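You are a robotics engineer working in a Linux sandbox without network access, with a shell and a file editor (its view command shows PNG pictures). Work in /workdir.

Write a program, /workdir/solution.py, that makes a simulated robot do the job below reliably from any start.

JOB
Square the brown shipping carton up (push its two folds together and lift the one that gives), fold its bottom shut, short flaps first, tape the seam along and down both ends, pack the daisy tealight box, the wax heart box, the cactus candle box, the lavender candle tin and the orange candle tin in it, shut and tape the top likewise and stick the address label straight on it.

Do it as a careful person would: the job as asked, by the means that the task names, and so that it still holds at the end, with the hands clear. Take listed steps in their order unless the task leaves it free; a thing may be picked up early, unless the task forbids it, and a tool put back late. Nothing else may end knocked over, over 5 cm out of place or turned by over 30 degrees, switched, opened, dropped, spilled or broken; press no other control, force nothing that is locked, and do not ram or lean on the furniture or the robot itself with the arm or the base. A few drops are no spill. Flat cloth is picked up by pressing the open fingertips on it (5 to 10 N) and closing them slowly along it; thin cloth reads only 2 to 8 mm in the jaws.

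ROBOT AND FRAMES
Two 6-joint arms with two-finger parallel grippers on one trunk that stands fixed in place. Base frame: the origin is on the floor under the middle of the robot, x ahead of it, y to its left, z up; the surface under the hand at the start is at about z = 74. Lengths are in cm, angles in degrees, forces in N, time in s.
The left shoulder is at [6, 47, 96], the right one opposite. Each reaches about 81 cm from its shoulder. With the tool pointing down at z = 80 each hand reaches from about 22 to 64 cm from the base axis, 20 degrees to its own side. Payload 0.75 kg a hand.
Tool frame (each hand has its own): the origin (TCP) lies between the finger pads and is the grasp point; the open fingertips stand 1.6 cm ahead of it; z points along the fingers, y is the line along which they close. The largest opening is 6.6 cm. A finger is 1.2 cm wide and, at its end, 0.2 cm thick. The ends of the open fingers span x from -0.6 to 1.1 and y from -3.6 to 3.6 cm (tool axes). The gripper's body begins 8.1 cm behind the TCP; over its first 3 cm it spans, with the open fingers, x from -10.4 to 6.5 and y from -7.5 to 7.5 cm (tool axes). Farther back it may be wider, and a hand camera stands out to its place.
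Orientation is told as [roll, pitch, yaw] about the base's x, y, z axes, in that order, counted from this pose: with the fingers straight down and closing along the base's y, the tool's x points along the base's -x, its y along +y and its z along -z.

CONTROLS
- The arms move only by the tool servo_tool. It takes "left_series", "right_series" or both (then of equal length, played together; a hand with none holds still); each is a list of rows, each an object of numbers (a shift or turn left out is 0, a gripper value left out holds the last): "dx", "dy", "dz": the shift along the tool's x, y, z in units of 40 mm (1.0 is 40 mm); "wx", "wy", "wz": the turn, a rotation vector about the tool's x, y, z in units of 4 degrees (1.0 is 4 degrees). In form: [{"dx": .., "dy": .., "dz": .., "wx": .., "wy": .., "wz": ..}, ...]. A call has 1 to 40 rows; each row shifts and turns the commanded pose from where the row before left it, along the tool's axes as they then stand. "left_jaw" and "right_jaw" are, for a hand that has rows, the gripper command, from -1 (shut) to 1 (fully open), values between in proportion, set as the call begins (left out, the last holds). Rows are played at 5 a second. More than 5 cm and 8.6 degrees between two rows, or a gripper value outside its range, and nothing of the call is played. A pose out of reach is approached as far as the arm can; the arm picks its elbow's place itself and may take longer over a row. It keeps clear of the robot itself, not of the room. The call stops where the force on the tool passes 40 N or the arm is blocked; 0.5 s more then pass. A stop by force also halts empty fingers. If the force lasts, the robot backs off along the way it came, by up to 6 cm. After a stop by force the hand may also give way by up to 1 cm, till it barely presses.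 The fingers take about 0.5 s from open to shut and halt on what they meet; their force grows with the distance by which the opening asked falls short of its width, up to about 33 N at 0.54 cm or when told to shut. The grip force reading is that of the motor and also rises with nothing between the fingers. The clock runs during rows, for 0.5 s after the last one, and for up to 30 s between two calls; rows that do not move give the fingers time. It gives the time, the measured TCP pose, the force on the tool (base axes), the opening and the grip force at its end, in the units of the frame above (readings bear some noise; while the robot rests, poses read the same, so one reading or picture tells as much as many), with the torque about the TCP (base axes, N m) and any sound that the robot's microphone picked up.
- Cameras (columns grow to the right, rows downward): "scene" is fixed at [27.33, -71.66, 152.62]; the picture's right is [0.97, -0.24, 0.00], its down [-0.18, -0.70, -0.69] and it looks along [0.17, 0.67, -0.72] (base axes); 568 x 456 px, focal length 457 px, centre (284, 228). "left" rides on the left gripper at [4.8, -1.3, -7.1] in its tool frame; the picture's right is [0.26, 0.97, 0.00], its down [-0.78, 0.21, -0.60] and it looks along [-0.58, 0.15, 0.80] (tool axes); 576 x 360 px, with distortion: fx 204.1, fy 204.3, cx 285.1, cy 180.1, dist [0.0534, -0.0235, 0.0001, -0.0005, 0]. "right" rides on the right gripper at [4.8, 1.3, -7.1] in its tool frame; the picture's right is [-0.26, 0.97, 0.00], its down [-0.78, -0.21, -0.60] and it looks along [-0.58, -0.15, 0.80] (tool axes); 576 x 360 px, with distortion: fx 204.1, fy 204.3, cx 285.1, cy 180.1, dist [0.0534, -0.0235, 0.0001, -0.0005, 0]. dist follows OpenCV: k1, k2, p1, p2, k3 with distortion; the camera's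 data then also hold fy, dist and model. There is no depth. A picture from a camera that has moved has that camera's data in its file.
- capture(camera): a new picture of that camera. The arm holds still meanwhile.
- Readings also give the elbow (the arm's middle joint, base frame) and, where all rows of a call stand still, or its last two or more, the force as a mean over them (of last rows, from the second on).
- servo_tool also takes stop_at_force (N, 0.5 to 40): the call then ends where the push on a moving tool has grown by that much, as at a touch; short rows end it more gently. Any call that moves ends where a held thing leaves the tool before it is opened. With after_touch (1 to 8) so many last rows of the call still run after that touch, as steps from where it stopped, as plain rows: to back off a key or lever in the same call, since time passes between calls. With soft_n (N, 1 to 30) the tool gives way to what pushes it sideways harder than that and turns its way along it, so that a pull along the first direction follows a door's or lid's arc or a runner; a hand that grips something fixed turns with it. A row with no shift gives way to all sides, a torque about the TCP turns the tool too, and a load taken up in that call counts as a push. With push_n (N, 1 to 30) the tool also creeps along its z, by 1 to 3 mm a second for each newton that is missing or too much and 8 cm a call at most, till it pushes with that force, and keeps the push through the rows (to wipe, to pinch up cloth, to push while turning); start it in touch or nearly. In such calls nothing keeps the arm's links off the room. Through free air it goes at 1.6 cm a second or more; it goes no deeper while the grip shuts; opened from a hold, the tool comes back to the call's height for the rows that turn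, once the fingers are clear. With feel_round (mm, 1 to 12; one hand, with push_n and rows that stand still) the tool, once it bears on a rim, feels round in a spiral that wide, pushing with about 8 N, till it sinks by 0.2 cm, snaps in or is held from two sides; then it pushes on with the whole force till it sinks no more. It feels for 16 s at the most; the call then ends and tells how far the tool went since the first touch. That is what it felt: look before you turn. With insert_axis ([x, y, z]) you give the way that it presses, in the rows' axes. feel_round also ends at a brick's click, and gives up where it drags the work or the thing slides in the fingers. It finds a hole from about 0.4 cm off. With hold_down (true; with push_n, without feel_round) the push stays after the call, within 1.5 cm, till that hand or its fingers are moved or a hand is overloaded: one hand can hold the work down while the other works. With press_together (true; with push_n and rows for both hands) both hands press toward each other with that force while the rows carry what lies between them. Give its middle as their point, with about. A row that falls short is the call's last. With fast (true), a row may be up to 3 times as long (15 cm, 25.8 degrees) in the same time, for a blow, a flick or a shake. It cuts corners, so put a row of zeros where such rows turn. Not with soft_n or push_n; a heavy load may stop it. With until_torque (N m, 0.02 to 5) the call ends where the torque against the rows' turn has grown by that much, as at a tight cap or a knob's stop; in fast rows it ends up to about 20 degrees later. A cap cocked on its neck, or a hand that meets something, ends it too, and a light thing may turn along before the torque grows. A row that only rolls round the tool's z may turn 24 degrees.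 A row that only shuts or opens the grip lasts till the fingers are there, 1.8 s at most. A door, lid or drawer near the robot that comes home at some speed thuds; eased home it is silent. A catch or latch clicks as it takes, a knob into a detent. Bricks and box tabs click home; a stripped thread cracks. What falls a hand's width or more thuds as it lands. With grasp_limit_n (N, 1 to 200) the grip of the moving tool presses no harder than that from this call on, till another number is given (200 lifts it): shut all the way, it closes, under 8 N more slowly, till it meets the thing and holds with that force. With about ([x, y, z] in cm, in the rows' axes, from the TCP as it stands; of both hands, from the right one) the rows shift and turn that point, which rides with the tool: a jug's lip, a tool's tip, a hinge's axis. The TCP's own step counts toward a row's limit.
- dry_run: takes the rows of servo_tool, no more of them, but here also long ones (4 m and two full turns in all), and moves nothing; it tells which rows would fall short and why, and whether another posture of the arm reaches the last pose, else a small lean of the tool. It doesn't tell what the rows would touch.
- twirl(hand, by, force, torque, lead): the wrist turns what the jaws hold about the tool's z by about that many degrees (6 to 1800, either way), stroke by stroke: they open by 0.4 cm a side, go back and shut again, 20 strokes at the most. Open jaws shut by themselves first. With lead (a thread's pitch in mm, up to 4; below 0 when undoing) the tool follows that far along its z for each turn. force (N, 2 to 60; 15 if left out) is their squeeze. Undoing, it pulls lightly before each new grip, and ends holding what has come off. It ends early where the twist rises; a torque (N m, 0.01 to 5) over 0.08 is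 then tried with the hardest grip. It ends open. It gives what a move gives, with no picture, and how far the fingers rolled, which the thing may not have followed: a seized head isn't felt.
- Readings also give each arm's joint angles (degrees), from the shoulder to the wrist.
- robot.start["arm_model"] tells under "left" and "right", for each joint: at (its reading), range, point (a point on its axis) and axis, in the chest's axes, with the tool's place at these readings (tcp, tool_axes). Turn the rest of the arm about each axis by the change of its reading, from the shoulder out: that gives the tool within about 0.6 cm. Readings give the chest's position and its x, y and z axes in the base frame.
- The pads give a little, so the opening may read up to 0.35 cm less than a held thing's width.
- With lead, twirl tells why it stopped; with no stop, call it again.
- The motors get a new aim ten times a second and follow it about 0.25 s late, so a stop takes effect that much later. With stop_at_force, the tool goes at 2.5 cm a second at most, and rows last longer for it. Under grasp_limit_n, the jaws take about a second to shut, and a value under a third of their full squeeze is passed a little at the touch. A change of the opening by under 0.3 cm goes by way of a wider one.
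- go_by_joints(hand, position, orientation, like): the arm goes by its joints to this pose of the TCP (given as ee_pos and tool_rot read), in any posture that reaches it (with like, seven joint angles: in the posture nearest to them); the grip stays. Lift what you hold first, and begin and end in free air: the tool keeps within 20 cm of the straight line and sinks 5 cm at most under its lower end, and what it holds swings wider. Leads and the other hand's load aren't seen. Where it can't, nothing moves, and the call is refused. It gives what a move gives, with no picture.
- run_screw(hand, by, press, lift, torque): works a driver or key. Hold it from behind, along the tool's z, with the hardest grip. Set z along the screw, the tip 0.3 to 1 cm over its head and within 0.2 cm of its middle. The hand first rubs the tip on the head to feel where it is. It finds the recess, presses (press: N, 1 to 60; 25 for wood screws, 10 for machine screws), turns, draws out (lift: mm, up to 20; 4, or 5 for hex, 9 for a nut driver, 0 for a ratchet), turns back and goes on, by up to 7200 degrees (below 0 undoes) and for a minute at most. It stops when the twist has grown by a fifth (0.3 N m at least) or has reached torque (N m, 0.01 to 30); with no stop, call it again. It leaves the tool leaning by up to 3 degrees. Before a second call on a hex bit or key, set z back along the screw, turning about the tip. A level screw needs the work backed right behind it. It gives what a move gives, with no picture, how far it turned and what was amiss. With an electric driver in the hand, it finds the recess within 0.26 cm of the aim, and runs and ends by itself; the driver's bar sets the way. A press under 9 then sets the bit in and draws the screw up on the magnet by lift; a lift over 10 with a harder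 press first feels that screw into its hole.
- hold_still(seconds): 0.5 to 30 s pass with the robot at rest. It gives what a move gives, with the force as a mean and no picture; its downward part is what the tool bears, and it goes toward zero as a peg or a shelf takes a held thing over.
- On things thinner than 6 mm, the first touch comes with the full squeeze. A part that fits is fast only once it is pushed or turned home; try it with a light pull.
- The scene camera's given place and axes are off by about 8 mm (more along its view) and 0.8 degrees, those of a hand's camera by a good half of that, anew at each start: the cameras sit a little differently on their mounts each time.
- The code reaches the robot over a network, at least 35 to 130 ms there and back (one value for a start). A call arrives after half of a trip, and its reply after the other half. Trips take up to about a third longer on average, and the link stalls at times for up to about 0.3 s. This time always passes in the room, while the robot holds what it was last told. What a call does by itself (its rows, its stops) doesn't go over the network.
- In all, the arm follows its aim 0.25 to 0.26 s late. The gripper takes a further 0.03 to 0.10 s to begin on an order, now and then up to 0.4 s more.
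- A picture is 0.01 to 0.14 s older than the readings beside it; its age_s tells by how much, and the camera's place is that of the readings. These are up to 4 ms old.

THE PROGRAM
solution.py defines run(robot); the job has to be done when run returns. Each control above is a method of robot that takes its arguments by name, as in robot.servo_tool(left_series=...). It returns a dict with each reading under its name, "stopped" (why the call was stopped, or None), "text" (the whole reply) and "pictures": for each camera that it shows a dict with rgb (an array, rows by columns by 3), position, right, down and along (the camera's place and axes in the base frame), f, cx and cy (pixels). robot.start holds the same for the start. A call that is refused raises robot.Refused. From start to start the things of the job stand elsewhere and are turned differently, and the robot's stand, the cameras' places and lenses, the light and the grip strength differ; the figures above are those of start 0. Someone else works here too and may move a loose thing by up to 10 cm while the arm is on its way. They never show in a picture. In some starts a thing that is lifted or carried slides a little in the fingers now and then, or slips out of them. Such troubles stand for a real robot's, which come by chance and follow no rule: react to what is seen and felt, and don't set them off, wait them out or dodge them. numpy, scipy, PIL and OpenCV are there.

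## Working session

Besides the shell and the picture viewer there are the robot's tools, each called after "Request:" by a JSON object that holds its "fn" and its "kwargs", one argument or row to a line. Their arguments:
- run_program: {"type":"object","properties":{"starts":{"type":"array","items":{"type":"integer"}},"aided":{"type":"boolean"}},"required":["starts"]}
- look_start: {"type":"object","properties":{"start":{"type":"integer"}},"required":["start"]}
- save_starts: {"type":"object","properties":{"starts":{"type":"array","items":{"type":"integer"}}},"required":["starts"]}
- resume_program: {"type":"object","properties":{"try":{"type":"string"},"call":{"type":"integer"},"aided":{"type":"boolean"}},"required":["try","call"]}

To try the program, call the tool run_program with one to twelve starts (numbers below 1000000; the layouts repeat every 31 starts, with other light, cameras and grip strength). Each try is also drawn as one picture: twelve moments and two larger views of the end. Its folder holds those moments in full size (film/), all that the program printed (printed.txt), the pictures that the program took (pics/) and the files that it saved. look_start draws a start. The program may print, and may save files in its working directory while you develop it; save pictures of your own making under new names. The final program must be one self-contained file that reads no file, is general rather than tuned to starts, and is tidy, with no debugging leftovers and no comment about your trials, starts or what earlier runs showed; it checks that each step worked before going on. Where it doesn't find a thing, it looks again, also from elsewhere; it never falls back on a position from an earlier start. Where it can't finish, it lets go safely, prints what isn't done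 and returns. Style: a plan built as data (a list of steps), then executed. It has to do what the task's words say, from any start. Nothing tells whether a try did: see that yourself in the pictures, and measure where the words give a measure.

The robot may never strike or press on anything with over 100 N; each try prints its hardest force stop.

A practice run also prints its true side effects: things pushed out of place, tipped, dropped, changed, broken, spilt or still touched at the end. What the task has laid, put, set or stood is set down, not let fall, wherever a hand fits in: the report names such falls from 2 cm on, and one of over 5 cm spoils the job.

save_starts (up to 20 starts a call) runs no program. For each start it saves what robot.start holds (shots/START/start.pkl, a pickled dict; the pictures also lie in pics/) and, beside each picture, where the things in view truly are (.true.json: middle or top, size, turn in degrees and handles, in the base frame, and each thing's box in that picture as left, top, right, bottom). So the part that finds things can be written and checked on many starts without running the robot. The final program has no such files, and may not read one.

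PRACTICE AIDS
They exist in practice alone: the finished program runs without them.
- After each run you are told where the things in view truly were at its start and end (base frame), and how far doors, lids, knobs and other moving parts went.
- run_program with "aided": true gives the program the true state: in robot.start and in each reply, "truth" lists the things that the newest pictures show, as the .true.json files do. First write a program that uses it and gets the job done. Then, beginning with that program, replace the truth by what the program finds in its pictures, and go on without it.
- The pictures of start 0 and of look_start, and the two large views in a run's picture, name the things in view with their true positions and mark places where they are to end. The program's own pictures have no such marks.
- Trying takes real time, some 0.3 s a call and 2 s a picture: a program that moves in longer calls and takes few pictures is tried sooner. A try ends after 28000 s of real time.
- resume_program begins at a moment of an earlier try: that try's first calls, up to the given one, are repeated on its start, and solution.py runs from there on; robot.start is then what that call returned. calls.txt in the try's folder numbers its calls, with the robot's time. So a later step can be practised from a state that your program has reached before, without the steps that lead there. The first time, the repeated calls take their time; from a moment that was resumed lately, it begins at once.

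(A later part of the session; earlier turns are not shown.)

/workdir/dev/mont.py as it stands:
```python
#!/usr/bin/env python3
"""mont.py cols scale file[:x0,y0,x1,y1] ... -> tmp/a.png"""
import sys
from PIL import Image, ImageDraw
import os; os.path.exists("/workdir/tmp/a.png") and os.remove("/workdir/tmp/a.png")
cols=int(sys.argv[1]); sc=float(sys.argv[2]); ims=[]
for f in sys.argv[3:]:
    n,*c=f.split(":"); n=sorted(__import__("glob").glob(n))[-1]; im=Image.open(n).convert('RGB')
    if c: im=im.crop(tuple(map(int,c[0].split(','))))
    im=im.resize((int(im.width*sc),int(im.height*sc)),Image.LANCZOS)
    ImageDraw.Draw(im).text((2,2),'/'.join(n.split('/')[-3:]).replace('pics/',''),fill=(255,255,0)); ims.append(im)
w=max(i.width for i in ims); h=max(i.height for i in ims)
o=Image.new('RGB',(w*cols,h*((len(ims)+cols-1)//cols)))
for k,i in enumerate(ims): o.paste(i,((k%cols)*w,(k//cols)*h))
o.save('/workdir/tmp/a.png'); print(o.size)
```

```bash
cd /workdir; python3 dev/mont.py 3 1 runs/079_start38/c258_s.png runs/079_start45/c227_s.png runs/079_start41/c199_s.png runs/079_start41/c203_s.png runs/079_start46/c193_s.png runs/079_start46/c197_s.png; grep -h -A3 "next 11" runs/07[89]_*/log.txt | grep carry | cut -c1-200; grep -h -A5 "next 11" runs/07[89]_*/log.txt | grep down | cut -c1-60;  grep -h "splay\|flaps " runs/07[89]_*/log.txt | grep -B4 splayed | cut -c1-110
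```

```text
(1704, 912)
   carry [ 40. -21.] [(-0.5, 25), (-0.5, 35), (-0.0, 40), (-0.2, 25), (-1.2, 40), (1.2, 30), (-0.5, 30), (-0.0, 30), (-0.5, 25), (-1.1, 20)] (1.2, 30) (1.4, 39)
   carry [ 40. -21.] [(0.0, 40), (-0.3, 40), (-0.3, 35), (-0.2, 35), (-1.5, 40), (-0.1, 35), (-0.6, 30), (-0.3, 35), (-0.7, 35), (-1.5, 40)] (-0.1, 35) (0.7, 38)
   carry [ 40. -21.] [(1.1, 25), (-0.0, 40), (0.3, 25), (-0.2, 25), (-0.8, 25), (1.5, 20), (-0.8, 25), (0.3, 25), (0.1, 40), (-0.8, 15)] (1.5, 20) (1.5, 38)
   carry [ 40. -21.] [(-0.1, 35), (-0.8, 40), (0.2, 30), (-0.2, 35), (-0.8, 30), (0.7, 30), (-0.7, 25), (0.3, 30), (-0.1, 35), (-0.9, 30)] (0.7, 30) (1.4, 38)
   carry [ 40. -21.] [(0.9, 30), (-0.1, 40), (0.3, 25), (-0.1, 25), (-0.7, 25), (0.9, 20), (-0.8, 25), (0.3, 25), (0.0, 40), (-0.6, 25)] (0.9, 20) (0.9, 37)
   carry [ 40. -21.] [(-0.3, 30), (-0.0, 40), (-0.4, 30), (-0.2, 25), (-1.9, 40), (0.6, 30), (-0.7, 30), (-0.4, 30), (-0.2, 30), (-1.9, 40)] (0.6, 30) (1.4, 39)
   carry [ 40. -21.] [(0.9, 30), (-0.6, 40), (0.1, 25), (-0.1, 25), (-1.2, 25), (1.5, 20), (-0.8, 25), (0.1, 25), (-0.1, 30), (-1.2, 25)] (1.5, 20) (1.5, 38)
   carry [ 40. -21.] [(0.1, 40), (-0.1, 40), (0.6, 25), (-0.2, 25), (-0.3, 25), (1.5, 20), (-0.8, 25), (0.7, 25), (-1.1, 25), (-0.3, 15)] (1.5, 20) (1.5, 37)
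   carry [ 40. -21.] [(0.9, 35), (-0.8, 40), (0.3, 30), (-0.2, 35), (-0.8, 30), (1.3, 35), (-0.7, 25), (0.3, 30), (-0.1, 35), (-0.8, 30)] (1.3, 35) (1.4, 39)
   carry [ 40. -21.] [(-0.1, 40), (-0.8, 40), (-0.1, 35), (-0.1, 35), (-1.4, 40), (-0.1, 35), (-0.6, 30), (-0.1, 35), (-0.1, 35), (-1.9, 40)] (-0.1, 35) (0.7, 38)
   carry [ 40. -21.] [(0.2, 30), (0.0, 40), (-0.6, 35), (-0.3, 25), (-2.2, 40), (0.7, 30), (-0.7, 25), (-0.7, 35), (-0.2, 30), (-2.2, 40)] (0.7, 30) (1.4, 40)
   carry [ 40. -21.] [(0.1, 25), (0.7, 35), (-0.1, 25), (-0.3, 25), (-1.4, 30), (1.5, 20), (-0.7, 25), (0.0, 30), (0.8, 35), (-1.5, 25)] (1.5, 20) (1.4, 38)
   carry [ 40. -21.] [(0.3, 40), (-0.4, 40), (-0.1, 25), (-0.3, 25), (-1.2, 25), (1.4, 20), (-0.6, 25), (-0.1, 25), (-0.4, 40), (-1.2, 20)] (1.4, 20) (1.4, 39)
   carry [ 40. -21.] [(-0.0, 35), (-0.7, 40), (0.1, 30), (-0.2, 35), (-0.9, 40), (0.0, 35), (-0.6, 30), (-0.1, 30), (-0.7, 35), (-0.9, 40)] (0.1, 30) (1.3, 39)
   carry [ 40. -21.] [(0.8, 25), (0.1, 40), (-0.1, 30), (-0.3, 25), (-1.3, 25), (1.3, 20), (-0.7, 25), (-0.3, 25), (0.4, 40), (-1.4, 25)] (1.3, 20) (1.3, 39)
#215 down d=[-0.5  0.8 -0.3] dyaw=-1 tilt 76 lW 89 rW 89 B:9
#216 down d=[-0.4  0.1 -0.2] dyaw=-2 tilt 82 lW 88 rW 88 B:9
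#275 down d=[ 0. -1.  0.] dyaw=-2 tilt 90 lW 88 rW 88 B:90,9
#226 down d=[-0.4 -0.9  0.4] dyaw=-4 tilt 90 lW 88 rW 88 B:9
#211 down d=[-0.5  0.1  0.9] dyaw=-1 tilt 93 lW 90 rW 90 B:9
#194 down d=[-0.2 -0.8 -0.1] dyaw=-2 tilt 89 lW 88 rW 88 B:9
#193 down d=[ 0.  -1.  -0.2] dyaw=-2 tilt 90 lW 88 rW 88 B:9
#197 down d=[-0.2 -1.1 -0.2] dyaw=-1 tilt 90 lW 89 rW 89 B:9
#182 down d=[-0.3 -1.   0.8] dyaw=-2 tilt 92 lW 89 rW 89 B:9
#228 down d=[-0.  -1.1  0.2] dyaw=-3 tilt 90 lW 88 rW 88 B:9
#203 down d=[-0.4  8.3 -4.7] dyaw=-1 tilt 3 lW 88 rW 88 B:90
#199 down d=[ 0.  -1.  -0.1] dyaw=-2 tilt 88 lW 88 rW 88 B:9
#196 down d=[-0.3 -1.1  1.8] dyaw=-3 tilt 96 lW 88 rW 88 B:9
#197 down d=[-0.5 -8.3 12. ] dyaw=-14 tilt 180 lW 89 rW 89 B
#183 down d=[ 0.3 -0.7  0.2] dyaw=-1 tilt 91 lW 89 rW 89 B:9
   splay -0.0
#245 splayed d=[-0.5  0.9 -0. ] dyaw=-1 tilt 90 lW 89 B:90,90,90,90 T:0,-0,-86,-84 lag [-0.7 -0.7  0.5] [ 0.1 
   splay 0.0
#247 splayed d=[ 0.   0.9 -0. ] dyaw=0 tilt 90 lW 88 B:90,?,90,90 T:0,?,-87,-85 lag [-0.6 -0.7  0.5] [-0.1  0.
   splay 0.1
#305 splayed d=[ 0.2  0.4 -0. ] dyaw=2 tilt 90 lW 88 B:90,?,90,90 T:1,?,-87,-86 lag [-0.5 -0.6  0.5] [0.1 0.2 
   splay 0.0
#256 splayed d=[-0.2  0.8 -0. ] dyaw=-0 tilt 90 lW 88 B:90,?,90,90 T:0,-0,-88,-90 lag [-0.4 -0.6  0.3] [ 0.1 -
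   splay 0.0
#241 splayed d=[ 0.3  2.  -0. ] dyaw=1 tilt 90 lW 90 B:90,?,90,90 T:0,?,-86,-83 lag [-0.5 -0.6  0.4] [ 0.1 -0.
   splay 0.1
   splay 0.0
   splay 0.0
   splay 0.1
#223 splayed d=[-0.2  1.5 -0. ] dyaw=-3 tilt 90 lW 88 B:90,?,90,90 T:0,0,-89,-92 lag [-0.4 -0.6  0.4] [-0.1  0
--
   flaps 0 [1.5, 0.9]
   flaps 0 [0.0, 0.0]
   flaps 20 [0.7, 0.4]
   splay 0.4
#229 splayed d=[-0.5  0.5 -0. ] dyaw=-2 tilt 90 lW 89 B:91,?,90,90 T:1,?,-82,-92 lag [-0.3 -0.8  0.9] [0.1 0.3
--
   flaps 0 [1.5, 1.0]
   flaps 0 [-0.1, 0.1]
   flaps 20 [0.5, 0.4]
   splay 0.4
#213 splayed d=[-0.8  0.5 -0. ] dyaw=-2 tilt 90 lW 89 B:90,?,90,90 T:0,?,-83,-89 lag [-0.3 -0.7  0.9] [0.1 0.3
--
   flaps 0 [1.5, 1.0]
   flaps 0 [0.0, -0.1]
   flaps 20 [0.7, 0.4]
   splay 0.4
#231 splayed d=[ 0.   0.5 -0. ] dyaw=-3 tilt 90 lW 88 B:?,?,90,90 T:0,0,-82,-89 lag [-0.4 -0.6  0.9] [0.1 0.1 
--
   flaps 20 [0.8, -0.1]
   flaps -20 [-1.9, 1.0]
   flaps 40 [0.6, 1.1]
   splay 0.6
#227 splayed d=[-5.8  6.6 -0. ] dyaw=-53 tilt 90 lW 88 rW 88 B:90,90,?,90 T:-69,-27,-1,-2 lag [-0.1 -0.2  0.3]
--
   flaps 20 [0.8, 0.1]
   flaps -20 [-1.8, 1.0]
   flaps 40 [0.6, 0.4]
   splay 0.4
#246 splayed d=[ 5.3 -0.8 -0. ] dyaw=39 tilt 90 lW 89 rW 89 B:90,90,?,90 T:0,1,3,2 lag [ 0.2  0.6 -1. ] [-0.3 
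--
   flaps 40 [1.5, 0.0]
   flaps 0 [-0.0, -0.5]
   flaps 20 [0.6, 0.3]
   splay 0.3
#214 splayed d=[-0.1  0.8 -0. ] dyaw=-2 tilt 90 lW 89 B:90,?,90,90 T:0,?,-83,-90 lag [-0.5 -0.7  0.9] [0.2 0.3
```

View /workdir/tmp/a.png

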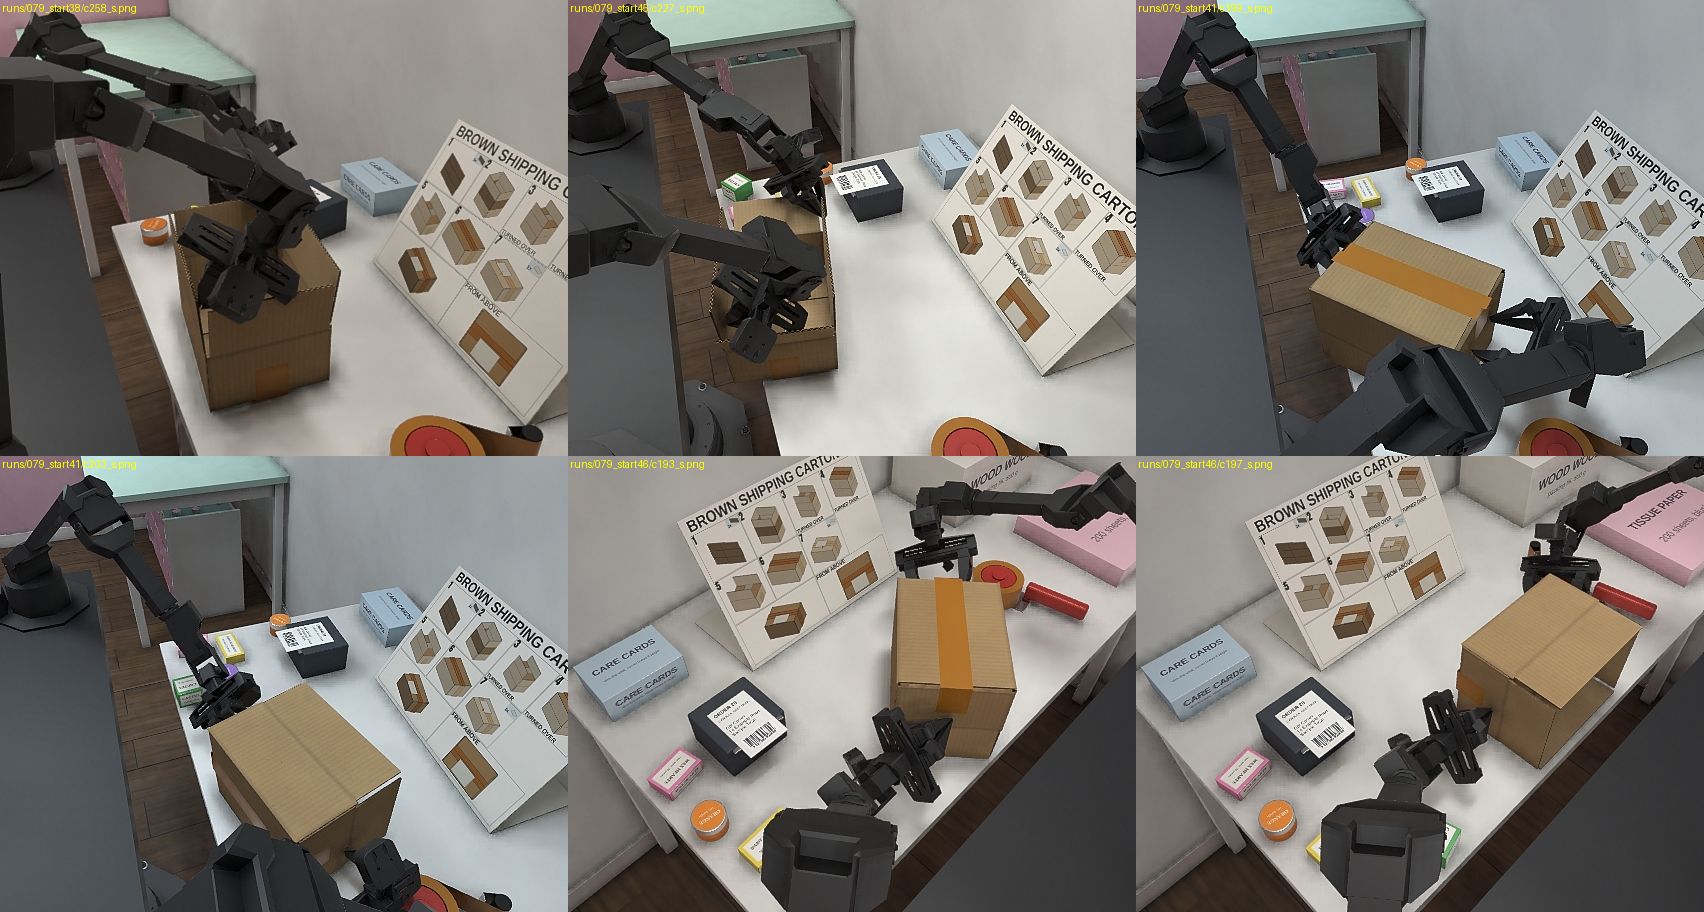

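```bash
cd /workdir; cat src/c_motion.py; cat dev/calls.py
```

```text
# ---------------------------------------------------------------------------------------------------------------------
# Moving
# ---------------------------------------------------------------------------------------------------------------------

ROWS_PER_SECOND, ROWS_PER_CALL = 5, 40
AMPLE = 1.5  # a gap beyond which more room is of no further use
ATTITUDES = np.array([turn(Z, heading) @ turn(Y, lean) @ turn(Z, roll - heading) @ POINTING_DOWN
                      for lean in range(0, 91, 6)
                      for heading in np.linspace(0, 360, max(1, int(40 * sin(lean))), endpoint=False)
                      for roll in range(0, 360, 15)])


@dataclass
class Press:
    """A waypoint at which the tool is to exert a force and a moment."""
    pose: Pose
    force: np.ndarray = field(default_factory=lambda: np.zeros(3))
    moment: np.ndarray = field(default_factory=lambda: np.zeros(3))


def gap_to(obstacles, centres, radii):
    """The least gap, as far as it matters, between balls and obstacles, for each set of centres."""
    gap = np.full(centres.shape[:-1], 12.0)
    low, high = centres.reshape(-1, 3).min(0), centres.reshape(-1, 3).max(0)
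    for block in obstacles:
        extent = np.abs(block.pose.R) @ block.half + 9
        if (block.pose.p + extent > low).all() and (block.pose.p - extent < high).all():
            gap = np.minimum(gap, block.distance(centres))
    return (gap - radii).min(-1)


def touching(point, normal, axes, opening=0.0):
    """The tool's place, or a stack of places, at which the foremost corner of its fingertips meets a surface."""
    proud = 0.6 * np.abs(axes[..., 0] @ normal) + (opening / 2 + 0.2) * np.abs(axes[..., 1] @ normal)
    return point + proud[..., None] * normal - axes @ vec(0.25, 0, FINGERTIP)


def touch(point, normal, axes, force=0.0):
    """The waypoint at which the fingertips push square on a surface."""
    return Press(Pose(touching(point, normal, axes), axes), -force * normal)


def astride(line, normal, leans=range(-75, 76, 5)):
    """The attitudes that put both fingertips on a line in a surface."""
    return np.array([turn(line, lean) @ axes_along(-normal, side * line) for side in SIDES for lean in leans])


@dataclass
class Stage:
    """A moment of a stroke: the tool poses that would serve, what is in the way, and a cost for each pose."""
    places: np.ndarray
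    attitudes: np.ndarray
    obstacles: list
    cost: np.ndarray = 0.0


def choose_attitudes(arm, stages, opening):
    """One attitude for each stage, with room for the hand, easy postures and little turning; and the least ease."""
    balls = arm.hand_balls(opening)
    balls[:, 3] -= np.clip(1.5 + 0.2 * balls[:, 2], 0, 2) + (balls[:, 2] > 0)
    trail = []
    for stage in stages:
        q, stretch = arm.solve(stage.places, stage.attitudes)
        ease = np.minimum(arm.comfort(q, stretch), AMPLE)
        near = np.flatnonzero(ease > ease.max() - 3)
        q, cost = q[near], np.broadcast_to(stage.cost, len(ease))[near]
        ease = np.minimum(ease[near], gap_to(stage.obstacles, *arm.hull(q, balls)))
        cost = cost + (AMPLE - ease) * (1 + AMPLE - ease) + np.abs(q[:, [3, 5]]).sum(1) / 2000
        kept = np.flatnonzero(cost < cost.min() + 6)
        kept = kept[np.argsort(cost[kept])[:1200]]
        q, ease, cost, attitudes, before = q[kept], ease[kept], cost[kept], stage.attitudes[near[kept]], None
        if trail:
            last_q, _, last_cost, last_attitudes, _ = trail[-1]
            total = (last_cost + 5 * cdist(attitudes.reshape(-1, 9), last_attitudes.reshape(-1, 9), "sqeuclidean")
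                     + np.maximum(cdist(q, last_q, "chebyshev") - 50, 0) / 4)
            before, cost = total.argmin(1), cost + total.min(1)
        trail.append((q, ease, cost, attitudes, before))
    index, chosen, least = np.argmin(trail[-1][2]), [], AMPLE
    for _, ease, _, attitudes, before in reversed(trail):
        chosen.insert(0, attitudes[index])
        least = min(least, ease[index])
        index = None if before is None else before[index]
    return chosen, least


def attitude_at(value, keys, attitudes):
    """The attitude at a value between rising keys."""
    mark = np.interp(value, keys, np.arange(len(keys)))
    return Pose(R=attitudes[int(mark)]).toward(Pose(R=attitudes[int(np.ceil(mark))]), mark % 1).R


class Body:
    """Both arms and the link to the robot."""

    def __init__(self, robot):
        self.robot = robot
        self.reading = robot.start
        self.heard = ""
        self.left, self.right = self.arms = Arm("left"), Arm("right")
        for arm in self.arms:
            arm.q = self.joints(arm)
            droop = arm.q[[1, 2, 4]].sum() - 180
            arm.command = Pose(arm.pose_at(arm.q - droop * vec(0, 0.78, 0.22, 0, 0, 0)).p, POINTING_DOWN)

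    def other(self, arm):
        return self.left if arm is self.right else self.right

    def joints(self, arm):
        return np.delete(self.reading[f"{arm.name}_joint angles"], 2) + arm.zero_error

    def tool(self, arm):
        """Where the tool truly is."""
        return arm.pose_at(self.joints(arm))

    def width(self, arm):
        return self.reading[f"{arm.name}_grip_width"]

    def play(self, tracks, jaws=None, **options):
        """Send each arm along its track, a list of (joint angles, give) with one entry a row."""
        commands = {}
        for arm, track in tracks.items():
            commands[arm] = [arm.command]
            for q, give in track:
                arm.rubbing = np.clip(arm.rubbing + (q - arm.q) / 0.25, -1, 1)
                arm.q, arm.give = q, give
                commands[arm].append(arm.command_for(q + give))
            arm.command = commands[arm][-1]
        steps = {arm: [a.inverse() @ b for a, b in zip(poses, poses[1:])] for arm, poses in commands.items()}
        rows = {arm: [] for arm in tracks}
        for together in zip(*steps.values()):
            parts = 1 + int(max(max(np.linalg.norm(s.p) / 4.9, angle_between(s.R, np.eye(3)) / 8.4) for s in together))
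            for arm, step in zip(steps, together):
                poses = [Pose().toward(step, part / parts) for part in range(parts + 1)]
                for a, b in zip(poses, poses[1:]):
                    row = np.r_[a.local(b.p), to_rotvec(a.R.T @ b.R)] / 4
                    rows[arm].append(dict(zip(("dx", "dy", "dz", "wx", "wy", "wz"), row.tolist())))
        for arm, opening in (jaws or {}).items():
            arm.opening = opening
            options[f"{arm.name}_jaw"] = float(np.clip(2 * opening / WIDE - 1, -1, 1))
        self.heard = ""
        for begin in range(0, max(map(len, rows.values())), ROWS_PER_CALL):
            series = {f"{arm.name}_series": row[begin:begin + ROWS_PER_CALL] for arm, row in rows.items()}
            self.reading = self.robot.servo_tool(**series, **options)
            text = self.reading["text"]
            self.heard += " ".join(line for line in text.split("\n") if line.startswith("heard"))
            if self.reading["stopped"] or "out of reach" in text:
                missed = max(np.linalg.norm(self.lag(arm)) for arm in tracks)
                for arm in tracks:
                    arm.q, arm.give = self.joints(arm), np.zeros(6)
                    arm.rubbing = np.divide(*arm.softness(arm.q)) * bool(self.reading["stopped"])
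                    arm.command = arm.command_for(arm.q)
                if self.reading["stopped"] or missed > 1.5:
                    raise Trouble(f"a move ended early: {self.reading['stopped'] or 'out of reach'}")
                return

    def anchor(self, arm, drift=0.3):
        """Take the arm, which must hang free, to be meant where it is.

        Of the way by which it has missed its aim, a share is put down to drift of the command, the rest to friction.
        """
        q = self.joints(arm)
        arm.rubbing = np.clip(arm.rubbing + (1 - drift) * (arm.q + arm.give - q) / arm.softness(q)[1], -1.4, 1.4)
        arm.q, arm.give = q, np.zeros(6)
        arm.command = arm.command_for(q)

    def stroke(self, paths, speed=5.0, turn_rate=30.0, dwell=0.0, **options):
        """Move tools in step along straight lines through waypoints, each a Pose or a Press, and dwell at the last."""
        tracks = {arm: [(arm.q, arm.give)] for arm in paths}
        for waypoints in zip(*paths.values()):
            goals = [goal if isinstance(goal, Press) else Press(goal) for goal in waypoints]
            starts = [arm.pose_at(tracks[arm][-1][0]) for arm in paths]
            seconds = max(max(np.linalg.norm(goal.pose.p - start.p) / speed,
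                              angle_between(goal.pose.R, start.R) / turn_rate) for goal, start in zip(goals, starts))
            ends = [arm.give_for(arm.joints_for(goal.pose, tracks[arm][-1][0]), goal.force, goal.moment)
                    for arm, goal in zip(paths, goals)]
            seconds = max(seconds, *(np.abs(end - tracks[arm][-1][1]).max() / 3 for arm, end in zip(paths, ends)))
            shares = np.linspace(0, 1, 2 + int(seconds * ROWS_PER_SECOND))[1:]
            for arm, start, goal, end in zip(paths, starts, goals, ends):
                give = tracks[arm][-1][1]
                for share in shares:
                    q = arm.joints_for(start.toward(goal.pose, share), tracks[arm][-1][0])
                    tracks[arm].append((q, give + share * (end - give)))
        rest = round(dwell * ROWS_PER_SECOND)
        self.play({arm: track[1:] + track[-1:] * rest for arm, track in tracks.items()}, **options)

    def move(self, arm, *waypoints, **options):
        self.stroke({arm: waypoints}, **options)

    def together(self, *moments, **options):
        """Move both tools through moments, each a waypoint for either arm."""
        self.stroke({arm: [moment[arm] for moment in moments] for arm in self.arms}, **options)

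    def settle(self, arm, pose, tolerance=0.2, **options):
        """Move to a pose in free air, and make up for what the soft joints leave over."""
        for _ in range(3):
            self.move(arm, pose, **options)
            self.anchor(arm, 0.8)
            if np.linalg.norm(arm.pose.p - pose.p) < tolerance:
                break

    def lag(self, arm):
        """How far the tool is from where it is meant to be."""
        return self.tool(arm).p - arm.pose.p

    def wait(self, seconds):
        self.reading = self.robot.hold_still(seconds=seconds)

    def set_jaws(self, arm, opening, seconds=0.4, **options):
        self.play({arm: [(arm.q, arm.give)] * round(seconds * ROWS_PER_SECOND)}, {arm: opening}, **options)

    def clearance(self, arm, q, obstacles, opening):
        """The least gap around the arm and its load, the other arm included, for a stack of joint angles."""
        other = self.other(arm)
        centres, radii = arm.hull(q, np.r_[arm.hand_balls(opening), arm.load])
        (theirs,), their_radii = other.hull(other.q[None], np.r_[other.hand_balls(other.opening), other.load])
        apart = (cdist(centres.reshape(-1, 3), theirs) - their_radii).min(1).reshape(centres.shape[:2])
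        return np.minimum(gap_to(obstacles, centres, radii), (apart - radii).min(1) - 0.8)

    def ease(self, arm, places, attitudes, obstacles, opening):
        """For a stack of tool poses, the lesser of comfort and clearance, and the joint angles."""
        q, stretch = arm.solve(places, attitudes)
        ease = arm.comfort(q, stretch)
        usable = ease > 0
        if usable.any():
            ease[usable] = np.minimum(ease[usable], self.clearance(arm, q[usable], obstacles, opening))
        return ease, q

    def route(self, arm, goal, obstacles, opening, room=2.5):
        """Joint angles to pass on the way to goal, found by jiggling two via points until the way is clear."""
        weights = vec(1, 1, 0.8, 0.35, 0.35, 0.25)
        at_start, at_goal = self.clearance(arm, np.array([arm.q, goal]), obstacles, opening)

        def judge(vias):
            nodes = np.array([arm.q, *vias, goal])
            marks = np.r_[0, np.cumsum(np.linalg.norm(np.diff(nodes, axis=0) * weights, axis=1))]
            along = np.linspace(0, marks[-1], int(marks[-1] / 2) + 3)
            q = np.array([np.interp(along, marks, joint) for joint in nodes.T]).T
            needed = np.minimum(room, np.minimum(at_start + 0.15 * along, at_goal + 0.15 * along[::-1]) - 0.1)
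            lack = np.maximum(needed - self.clearance(arm, q, obstacles, opening), 0)
            return marks[-1] + 40 * lack.max() + 3 * lack.sum(), (lack - 0.6 * np.maximum(needed, 0.8)).max(), lack.max()

        chance = np.random.default_rng(0)
        straight = np.array([arm.q + (goal - arm.q) * share for share in (0.25, 0.75)])
        for raised in (0, 15, 30, 45):
            best = straight - raised * vec(0, 1, 0.3, 0, 0, 0)
            verdict = judge(best)
            for attempt in range(400):
                if verdict[2] == 0 and (attempt == 0 or attempt > 100):
                    break
                jiggle = chance.normal(size=(chance.choice([1, 2]), 6)) * chance.choice([2, 5, 12]) / weights ** 0.7
                vias = np.clip(best + jiggle * (chance.random((2, 1)) < 0.75),
                               (-60, -45, 38, -160, 12, -165), (100, 66, 165, 160, 110, 165))
                if (rival := judge(vias)) < verdict:
                    best, verdict = vias, rival
            if verdict[1] <= 0:
                return [*best, goal]
        raise Trouble(f"no clear way for the {arm.name} arm")

    def travel(self, arm, goal, obstacles, opening=None, speed=18.0):
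        """Go through free air to a pose or to joint angles."""
        goal = arm.joints_for(goal) if isinstance(goal, Pose) else goal
        nodes = [arm.q, *self.route(arm, goal, obstacles, arm.opening if opening is None else opening)]
        fine = np.concatenate([np.linspace(a, b, 30) for a, b in zip(nodes, nodes[1:])])
        _, wrist, tool = arm.links(fine)
        seconds = np.max([np.linalg.norm(np.diff(wrist + HAND * tool[..., 2], axis=0), axis=1) / speed,
                          angle_between(tool[1:], tool[:-1]) / 38, np.abs(np.diff(fine, axis=0)).max(1) / 60], 0)
        rows = np.r_[0, np.cumsum(seconds)] * ROWS_PER_SECOND
        pace = np.r_[0.35, 0.7, np.ones(int(rows[-1])), 0.75, 0.5, 0.3, 0.15]
        times = np.cumsum(pace) / pace.sum() * rows[-1]
        track = np.array([np.interp(times, rows, joint) for joint in fine.T]).T
        self.play({arm: [(q, np.zeros(6)) for q in track]}, None if opening is None else {arm: opening})
        self.anchor(arm, 0.2)


"""calls.py run a b : joints etc"""
exec(open('/workdir/dev/rr.py').read())
R=load(sys.argv[1])
for n in range(int(sys.argv[2]),int(sys.argv[3])+1):
    r=R[n]; s=r.get('sent',(0,))
    if s[0]!=n: continue
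    for a in('left','right'):
        if a+'_series' in s[1]: print(n,a[0],len(s[1][a+'_series']),'p',*np.round(r[a+'_ee_pos'],1),'q',*np.delete(r[a+'_joint angles'],2).round().astype(int),'F',*np.round(r[a+'_force']).astype(int),'w',r[a+'_grip_width'])
```

```bash
cd /workdir; cat src/d_things.py; sed -n '/^def search/,$p' src/e_vision.py
```

```text
# ---------------------------------------------------------------------------------------------------------------------
# The things of the job
# ---------------------------------------------------------------------------------------------------------------------

CARD, FLAP = 0.35, 8.5
HALF_LENGTH, HALF_WIDTH = 12.0, 8.5  # inside the carton
SHORT_HINGE, LONG_HINGE = 4.7, 5.05  # half the heights of the walls
END, TOP = HALF_LENGTH + CARD, LONG_HINGE + CARD / 2
FLOOR = 0.65  # the height of the carton's floor above the table
STRAIGHT, CLOSED = (0, 0, 0, 0), (90, 90, 90, 90)
SET = 0.6  # creases spring back to this share of the farthest that they have been bent
TABLE_TOP = Block(Pose((0, 0, TABLE - 50)), (200, 200, 50))
PLATFORM = Block(Pose((0, 0, 70)), (20, 70, 13.3))


@dataclass(frozen=True)
class Tint:
    """A colour: its hues, and the saturations at which it begins, is full and ends.

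    Like all paints, it gives for each pixel of a view how much of that pixel it covers.
    """
    hues: tuple
    faintest: float
    full: float
    deepest: float = 1.1

    def __call__(self, view):
        fits = (((view.hue - self.hues[0]) % 360 < self.hues[1] - self.hues[0])
                & (view.saturation < self.deepest) & (view.value > 0.2))
        return fits * np.clip((view.saturation - self.faintest) / (self.full - self.faintest), 0, 1)


@dataclass(frozen=True)
class Filled:
    """A paint together with the print and labels that it surrounds."""
    paint: object

    def __call__(self, view):
        share = np.float32(self.paint(view))
        patches = np.uint8(cv2.GaussianBlur(share, (0, 0), 0.8) > 0.55)
        groups = cv2.connectedComponents(cv2.dilate(patches, np.ones((9, 9))))[1][patches > 0]
        pixels = np.int32(np.argwhere(patches)[:, ::-1])
        for group in np.flatnonzero(np.bincount(groups) > 20):
            cv2.fillConvexPoly(share, cv2.convexHull(pixels[groups == group]), 1)
        return share


def slate(view):
    return view.bluish * np.clip((0.7 - view.value) / 0.3, 0, 1) * (view.saturation < 0.3)


def paper(view):
    share = np.clip((view.value - 0.45) / 0.4, 0, 1) * np.clip((0.3 - view.saturation) / 0.2, 0, 1)
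    return cv2.morphologyEx(share, cv2.MORPH_CLOSE, np.ones((5, 5)))


CARD_BROWN = Tint((28.5, 42), 0.12, 0.31, 0.58)
TAPE_BROWN = Tint((18, 40), 0.52, 0.62)
GUN_RED = Tint((-14, 14), 0.19, 0.5)


def cuboid(length, width, height, middle=(0, 0, 0)):
    return [Block(Pose(middle), (length / 2, width / 2, height / 2))]


def drum(radius, height, middle=(0, 0, 0)):
    half = (radius * cos(7), radius * sin(15), height / 2)
    return [Block(level(*middle, yaw), half) for yaw in range(0, 180, 30)]


@dataclass(eq=False)
class Thing:
    """A rigid thing: its painted parts and its bulk in its own frame, the yaws it may have, and where it is."""
    name: str
    parts: list
    bulk: list
    height: float
    yaws: range
    pose: Pose = None

    def blocks(self):
        return placed(self.bulk, self.pose) if self.pose else []


def box(name, size, paint):
    yaws = range(0, 90 if size[0] == size[1] else 180, 15)
    return Thing(name, [(cuboid(*size), Filled(paint))], cuboid(*size), size[2] / 2, yaws)


def tin(name, paint):
    return Thing(name, [(drum(2.5, 3.8), Filled(paint))], drum(2.7, 3.8), 1.9, range(1))


def goods():
    return [box("daisy tealight box", (9, 4.6, 2.4), Tint((43, 66), 0.12, 0.33)),
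            box("wax heart box", (7.5, 5, 2.6), Tint((-48, -14), 0.08, 0.22)),
            box("cactus candle box", (5.2, 5.2, 4), Tint((95, 150), 0.09, 0.26)),
            tin("lavender candle tin", Tint((248, 290), 0.1, 0.27)),
            tin("orange candle tin", Tint((15, 38), 0.47, 0.55))]


def tape_gun():
    """Lying, with x along the handle toward the head and the origin in the middle of the handle."""
    parts = [(cuboid(12.5, 1.8, 3.1, (0.6, 0, 0.2)), GUN_RED), (drum(3.55, 0.2, (13.05, 2.7, 2.75)), GUN_RED)]
    bulk = cuboid(14, 2.2, 4, (1, 0, 0)) + cuboid(11, 11, 5.8, (13.2, 2.55, 0)) + cuboid(8, 5, 5.8, (21, -2.2, 0))
    return Thing("tape gun", parts, bulk, 2.9, range(0, 360, 6))


def address_label():
    return Thing("address label", [(cuboid(11.4, 7.6, 0.02), paper)], cuboid(11.4, 7.6, 0.1), 0, range(0, 180, 6))


def label_feeder():
    """With the origin in the middle of the label, whose end at -x stands free."""
    body, label = cuboid(10.7, 11.8, 7.4, (3, 0, -3.8)), address_label()
    return Thing("label feeder", [(body, Filled(slate)), *label.parts], body + label.bulk, 7.5, range(-60, 61, 10))


@dataclass(eq=False)
class Carton:
    """The carton. Its x runs along the long walls, and its z along the tube toward the end that is being worked on.

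    Flaps are listed in the order of their walls: +x, -x, +y, -y. Their angles count inward from straight.
    """
    pose: Pose
    skew: float = 0.0
    upper: tuple = STRAIGHT
    lower: tuple = STRAIGHT
    taped: bool = False

    @property
    def standing(self):
        return self.pose.R[2, 2] > 0.5

    @property
    def flat(self):
        return self.skew > 80

    def wall(self, index):
        """The frame of a wall, with x outward and z along the tube."""
        side = SIDES[index % 2]
        if index < 2:
            inner = level(side * HALF_LENGTH, 0, 0, 90 - 90 * side - self.skew)
        else:
            inner = level(side * HALF_WIDTH * sin(self.skew), side * HALF_WIDTH * cos(self.skew), 0, 90 * side)
        return self.pose @ Pose(inner(CARD / 2, 0, 0), inner.R)

    def flap(self, index, end=1):
        """The frame of a flap, at the middle of its crease, with x outward and z toward its free edge."""
        hinge = Pose((0, 0, end * (SHORT_HINGE if index < 2 else LONG_HINGE)), turn(X, 90 - 90 * end))
        return self.wall(index) @ hinge @ Pose(R=turn(Y, -(self.upper if end > 0 else self.lower)[index]))

    def blocks(self):
        widths, heights = (8.5, 8.5, 12, 12), (SHORT_HINGE, SHORT_HINGE, LONG_HINGE, LONG_HINGE)
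        walls = [Block(self.wall(i), (CARD / 2, widths[i], heights[i])) for i in range(4)]
        return walls + [Block(self.flap(i, end) @ Pose((0, 0, FLAP / 2)), (CARD / 2, widths[i] - CARD, FLAP / 2))
                        for end in SIDES for i in range(4)]

    def surrounds(self, points):
        return self.standing & (np.abs(self.pose.local(points))[..., :2] < (HALF_LENGTH, HALF_WIDTH)).all(-1)

    def at(self, pose, **changes):
        return replace(self, pose=pose, **changes)

    def released(self):
        """The same carton once no hand holds its long flaps down."""
        return self if self.taped else replace(self, upper=(*self.upper[:2], *np.minimum(self.upper[2:], SET * 90)))

    def bottom(self):
        return min(panel.pose.p[2] - np.abs(panel.pose.R[2]) @ panel.half for panel in self.blocks())

    def resting(self, gap=0.0):
        """The same carton raised or lowered so that it is a gap above the table."""
        return self.at(self.pose.shifted((TABLE + gap - self.bottom()) * Z))


def search(views, parts, spots, yaws):
    """The pose, out of all spots and yaws, at which the parts of a thing show best in their colours."""
    promise = sum(view.votes(parts[0][1], spots) for view in views)
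    spots = spots[(promise > 0) | (np.arange(len(spots)) == promise.argmax())]
    scores = np.zeros((len(yaws), len(spots)))
    for blocks, paint in parts:
        points = core_of(blocks)
        for view in views:
            for score, yaw in zip(scores, yaws):
                score += view.votes(paint, spots[:, None] + points @ turn(Z, yaw).T).mean(1)
    yaw, spot = np.unravel_index(scores.argmax(), scores.shape)
    return level(*spots[spot], yaws[yaw])


@functools.lru_cache(maxsize=None)
def edge_marks(half):
    """Points along the edges of a block, and the directions of these edges."""
    points, directions = [], []
    for axis in np.flatnonzero(np.array(half) > 0.5):
        count = int(np.clip(3 * half[axis], 2, 14))
        ticks = [np.linspace(-1, 1, 2 * count + 1)[1::2] if other == axis else SIDES for other in range(3)]
        points.append(lattice(*ticks) * half)
        directions.append(np.tile(np.eye(3)[axis], (4 * count, 1)))
    return np.concatenate(points), np.concatenate(directions)


def marks_on(blocks):
    return np.concatenate([block.pose(edge_marks(block.half)[0]) for block in blocks])


class Outline:
    """The marks on the outline of some blocks in a view, each matched with the nearby edge of their colour."""

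    def __init__(self, view, blocks, paint, reach):
        self.view, camera = view, view.pose
        points = marks_on(blocks)
        directions = np.concatenate([edge_marks(block.half)[1] @ block.pose.R.T for block in blocks])
        across = unit(np.cross(directions, points - camera.p))
        probes = points + vec(-0.6, -0.03, 0.03, 0.6)[:, None, None] * across
        covered = np.any([block.pierced(camera.p, probes) for block in blocks], 0)
        outward = 1.0 * (covered[1] & ~covered[2:].any(0)) - (covered[2] & ~covered[:2].any(0))
        pixels = view.project(points)
        index = np.flatnonzero((outward != 0) & (sample(view.hidden, pixels, 0, 1) == 0) & view.in_sight(points))
        points, pixels = points[index], pixels[index]
        normals = unit((view.project(points + 0.01 * directions[index]) - pixels)[:, ::-1] * (1, -1))
        scales = ((view.project(points + 0.01 * (outward[:, None] * across)[index]) - pixels) * normals).sum(1) * 100
        normals, scales = normals * np.sign(scales)[:, None], np.abs(scales)
        steps = np.linspace(-1, 1, 41) * np.maximum(reach * scales, 3)[:, None]
        line = pixels[:, None] + steps[..., None] * normals[:, None]
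        blur = (np.maximum(steps[:, -1] / 12, 1.8)[:, None] * normals)[:, None]
        drop = sample(view.share_of(paint), line - blur) - sample(view.share_of(paint), line + blur)
        drop *= sample(view.hidden, line + blur, 0, 1) == 0
        best = (drop * (1 - 0.4 * np.abs(np.linspace(-1, 1, 41)))).argmax(1)
        peak = np.maximum(drop - 0.3, 0) * (np.abs(steps - steps[np.arange(len(best)), best, None])
                                            <= np.maximum(steps[:, -1:] / 8, 3))
        found = peak.max(1, initial=0) > 0.1
        edges = (line * peak[..., None]).sum(1)[found] / peak.sum(1)[found, None]
        self.expected = len(index)
        self.index, self.edges, self.gauge = index[found], edges, (normals / scales[:, None])[found]

    def misfit(self, marks):
        return ((self.view.project(marks[self.index]) - self.edges) * self.gauge).sum(1)


def refine(views, model, spread, reaches=(2, 1.2, 0.7, 0.5)):
    """Fit outlines to the pictures. model(x) gives painted parts; x is thought to lie within about spread of zero.

    Returns x, its remaining uncertainty, and the share of the visible outline that was found where it should be.
    """
    x, spread = np.zeros(len(spread)), vec(*spread)
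    for reach in reaches:
        outlines = [[Outline(view, blocks, paint, reach) for view in views] for blocks, paint in model(x * spread)]

        def misfit(guess):
            marks = [marks_on(blocks) for blocks, _ in model(guess * spread)]
            return np.concatenate([outline.misfit(points) for part, points in zip(outlines, marks) for outline in part])

        errors = misfit(x)
        slopes = np.array([(misfit(x + 0.01 * nudge) - errors) * 100 for nudge in np.eye(len(x))]).T
        step = np.zeros(len(x))
        for tolerance in reach * vec(1, 0.6, 0.4, 0.3, 0.3):
            weighted = slopes.T / (1 + ((errors + slopes @ step) / tolerance) ** 2) ** 2 / 0.3 ** 2
            certainty = weighted @ slopes + np.eye(len(x))
            step = -np.linalg.solve(certainty, weighted @ errors + x)
        x = x + step
    matched = (np.abs(misfit(x)) < 0.35).sum() / max(sum(outline.expected for part in outlines for outline in part), 12)
    return x * spread, np.sqrt(np.diag(np.linalg.inv(certainty))) * spread, matched


def nudged(pose, x):
    """A pose shifted on the table by x[0] and x[1] and turned by x[2]."""
    return Pose(pose.p + (x[0], x[1], 0), turn(Z, x[2]) @ pose.R)


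def around(point, span, step=1.2):
    ticks = np.arange(-span, span + 0.01, step)
    return point + lattice(ticks, ticks, (0,))


def find_thing(views, thing, spots):
    """The pose of a thing that stands near one of the spots, or None."""
    rough = search(views, thing.parts, spots, thing.yaws)
    x, doubt, matched = refine(views, lambda x: [(placed(blocks, nudged(rough, x)), paint) for blocks, paint in thing.parts],
                               (2, 2, 15 * (len(thing.yaws) > 1)))
    pose = nudged(rough, x)
    votes = [np.array([view.votes(paint, pose(core_of(blocks))) for view in views]) for blocks, paint in thing.parts]
    shown = np.mean([(part > 0).any(0).sum() / max(part.any(0).sum(), 0.6 * part.shape[1]) for part in votes])
    log('   find', thing.name[:6], pose.p[:2].round(1), round(pose.yaw), doubt, round(matched, 2), round(shown, 2))
    return pose if matched > 0.45 and doubt[:2].max() < 0.35 and shown > 0.7 else None


def fit_carton(views, carton, span):
    """How well a carton shows within a span of where it is expected, and its place, skew and flaps there."""
    pose = carton.pose
    if span:
        parts = [(carton.at(Pose(R=pose.R)).blocks(), CARD_BROWN)]
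        pose = search(views, parts, around(pose.p, span, 1.5), range(-30, 31, 6)) @ Pose(R=pose.R)
    loose = max(carton.upper + carton.lower) < 60

    def shaped(x):
        return carton.at(nudged(pose, x), skew=carton.skew + x[3], upper=tuple(carton.upper + x[4:])).resting()

    flaps = [carton.standing * (2 if angle > 85 else 5) for angle in carton.upper]
    x, doubt, matched = refine(views, lambda x: [(shaped(x).blocks(), CARD_BROWN)],
                               (2, 2, 6, 10 * (loose and carton.skew < 85), *flaps), (3, 2, 1.2, 0.7, 0.5))
    log('   carton', span, shaped(x).pose.p[:2].round(1), round(shaped(x).pose.yaw), round(shaped(x).skew), np.round(shaped(x).upper), doubt[:2].max().round(2), round(matched, 2))
    return matched * (doubt[:2].max() < 0.3 and doubt[2] < 1.5), shaped(x)


def other_shapes(carton):
    """How a carton that is still an open tube may have come to lie or stand."""
    if max(carton.upper + carton.lower) > 20:
        return []
    heading = level(*carton.pose.p, carton.pose.yaw)
    return [Carton(heading @ Pose(R=turn(X, roll)), skew).resting()
            for roll, skews in ((-90, (88, 72, 50, 25, 0)), (0, (22, 0))) for skew in skews]


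def find_carton(views, carton):
    """The carton as the views show it, or None. If it is not as expected, other places and shapes are tried."""
    fits = [fit_carton(views, carton, 0)]
    if fits[0][0] < 0.7:
        fits += [fit_carton(views, shape, 15) for shape in (carton, *other_shapes(carton))]
    matched, found = max(fits, key=lambda fit: fit[0])
    return found if matched > 0.55 else None


def find_table_edge(view):
    """The x at which the bright table top begins."""
    ticks = np.arange(12, 42, 0.25)
    pixels = view.project(lattice(ticks, np.arange(-45, 25, 1.5), (TABLE,))).reshape(len(ticks), -1, 2)
    rise = np.clip(np.diff(sample(view.share_of(paper), pixels, outside=1), axis=0), 0, None).mean(1)
    return ticks[np.convolve(rise, np.ones(3), "same").argmax()]


def calibrate(eyes, views, carton):
    """Fit the errors of cameras and arms so that all views agree on the carton; returns it and the share matched."""
    panels = carton.at(Pose(R=carton.pose.R)).blocks()
    spread = [3, 3, 5]
    for eye in eyes:
        spread += [0.45] * 3 + [0.4] * 3 + [0.8, 0.5, 0.5, 3, 3, 3, 0.8, 0.8, 0.3] if eye.arm else [0.8, 0.8, 1.2] + [0.8] * 3

    def model(x):
        rest = x[3:]
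        for eye in eyes:
            eye.mount_error, rest = Pose(rest[:3], from_rotvec(rest[3:6])), rest[6:]
            if eye.arm:
                eye.arm.zero_error, eye.arm.base_error, rest = rest[:6], rest[6:9], rest[9:]
        return [(placed(panels, nudged(Pose(carton.pose.p), x)), CARD_BROWN)]

    x, _, matched = refine(views, model, spread, (4, 3, 2, 1.2, 0.7, 0.5))
    return carton.at(nudged(carton.pose, x)), matched
```

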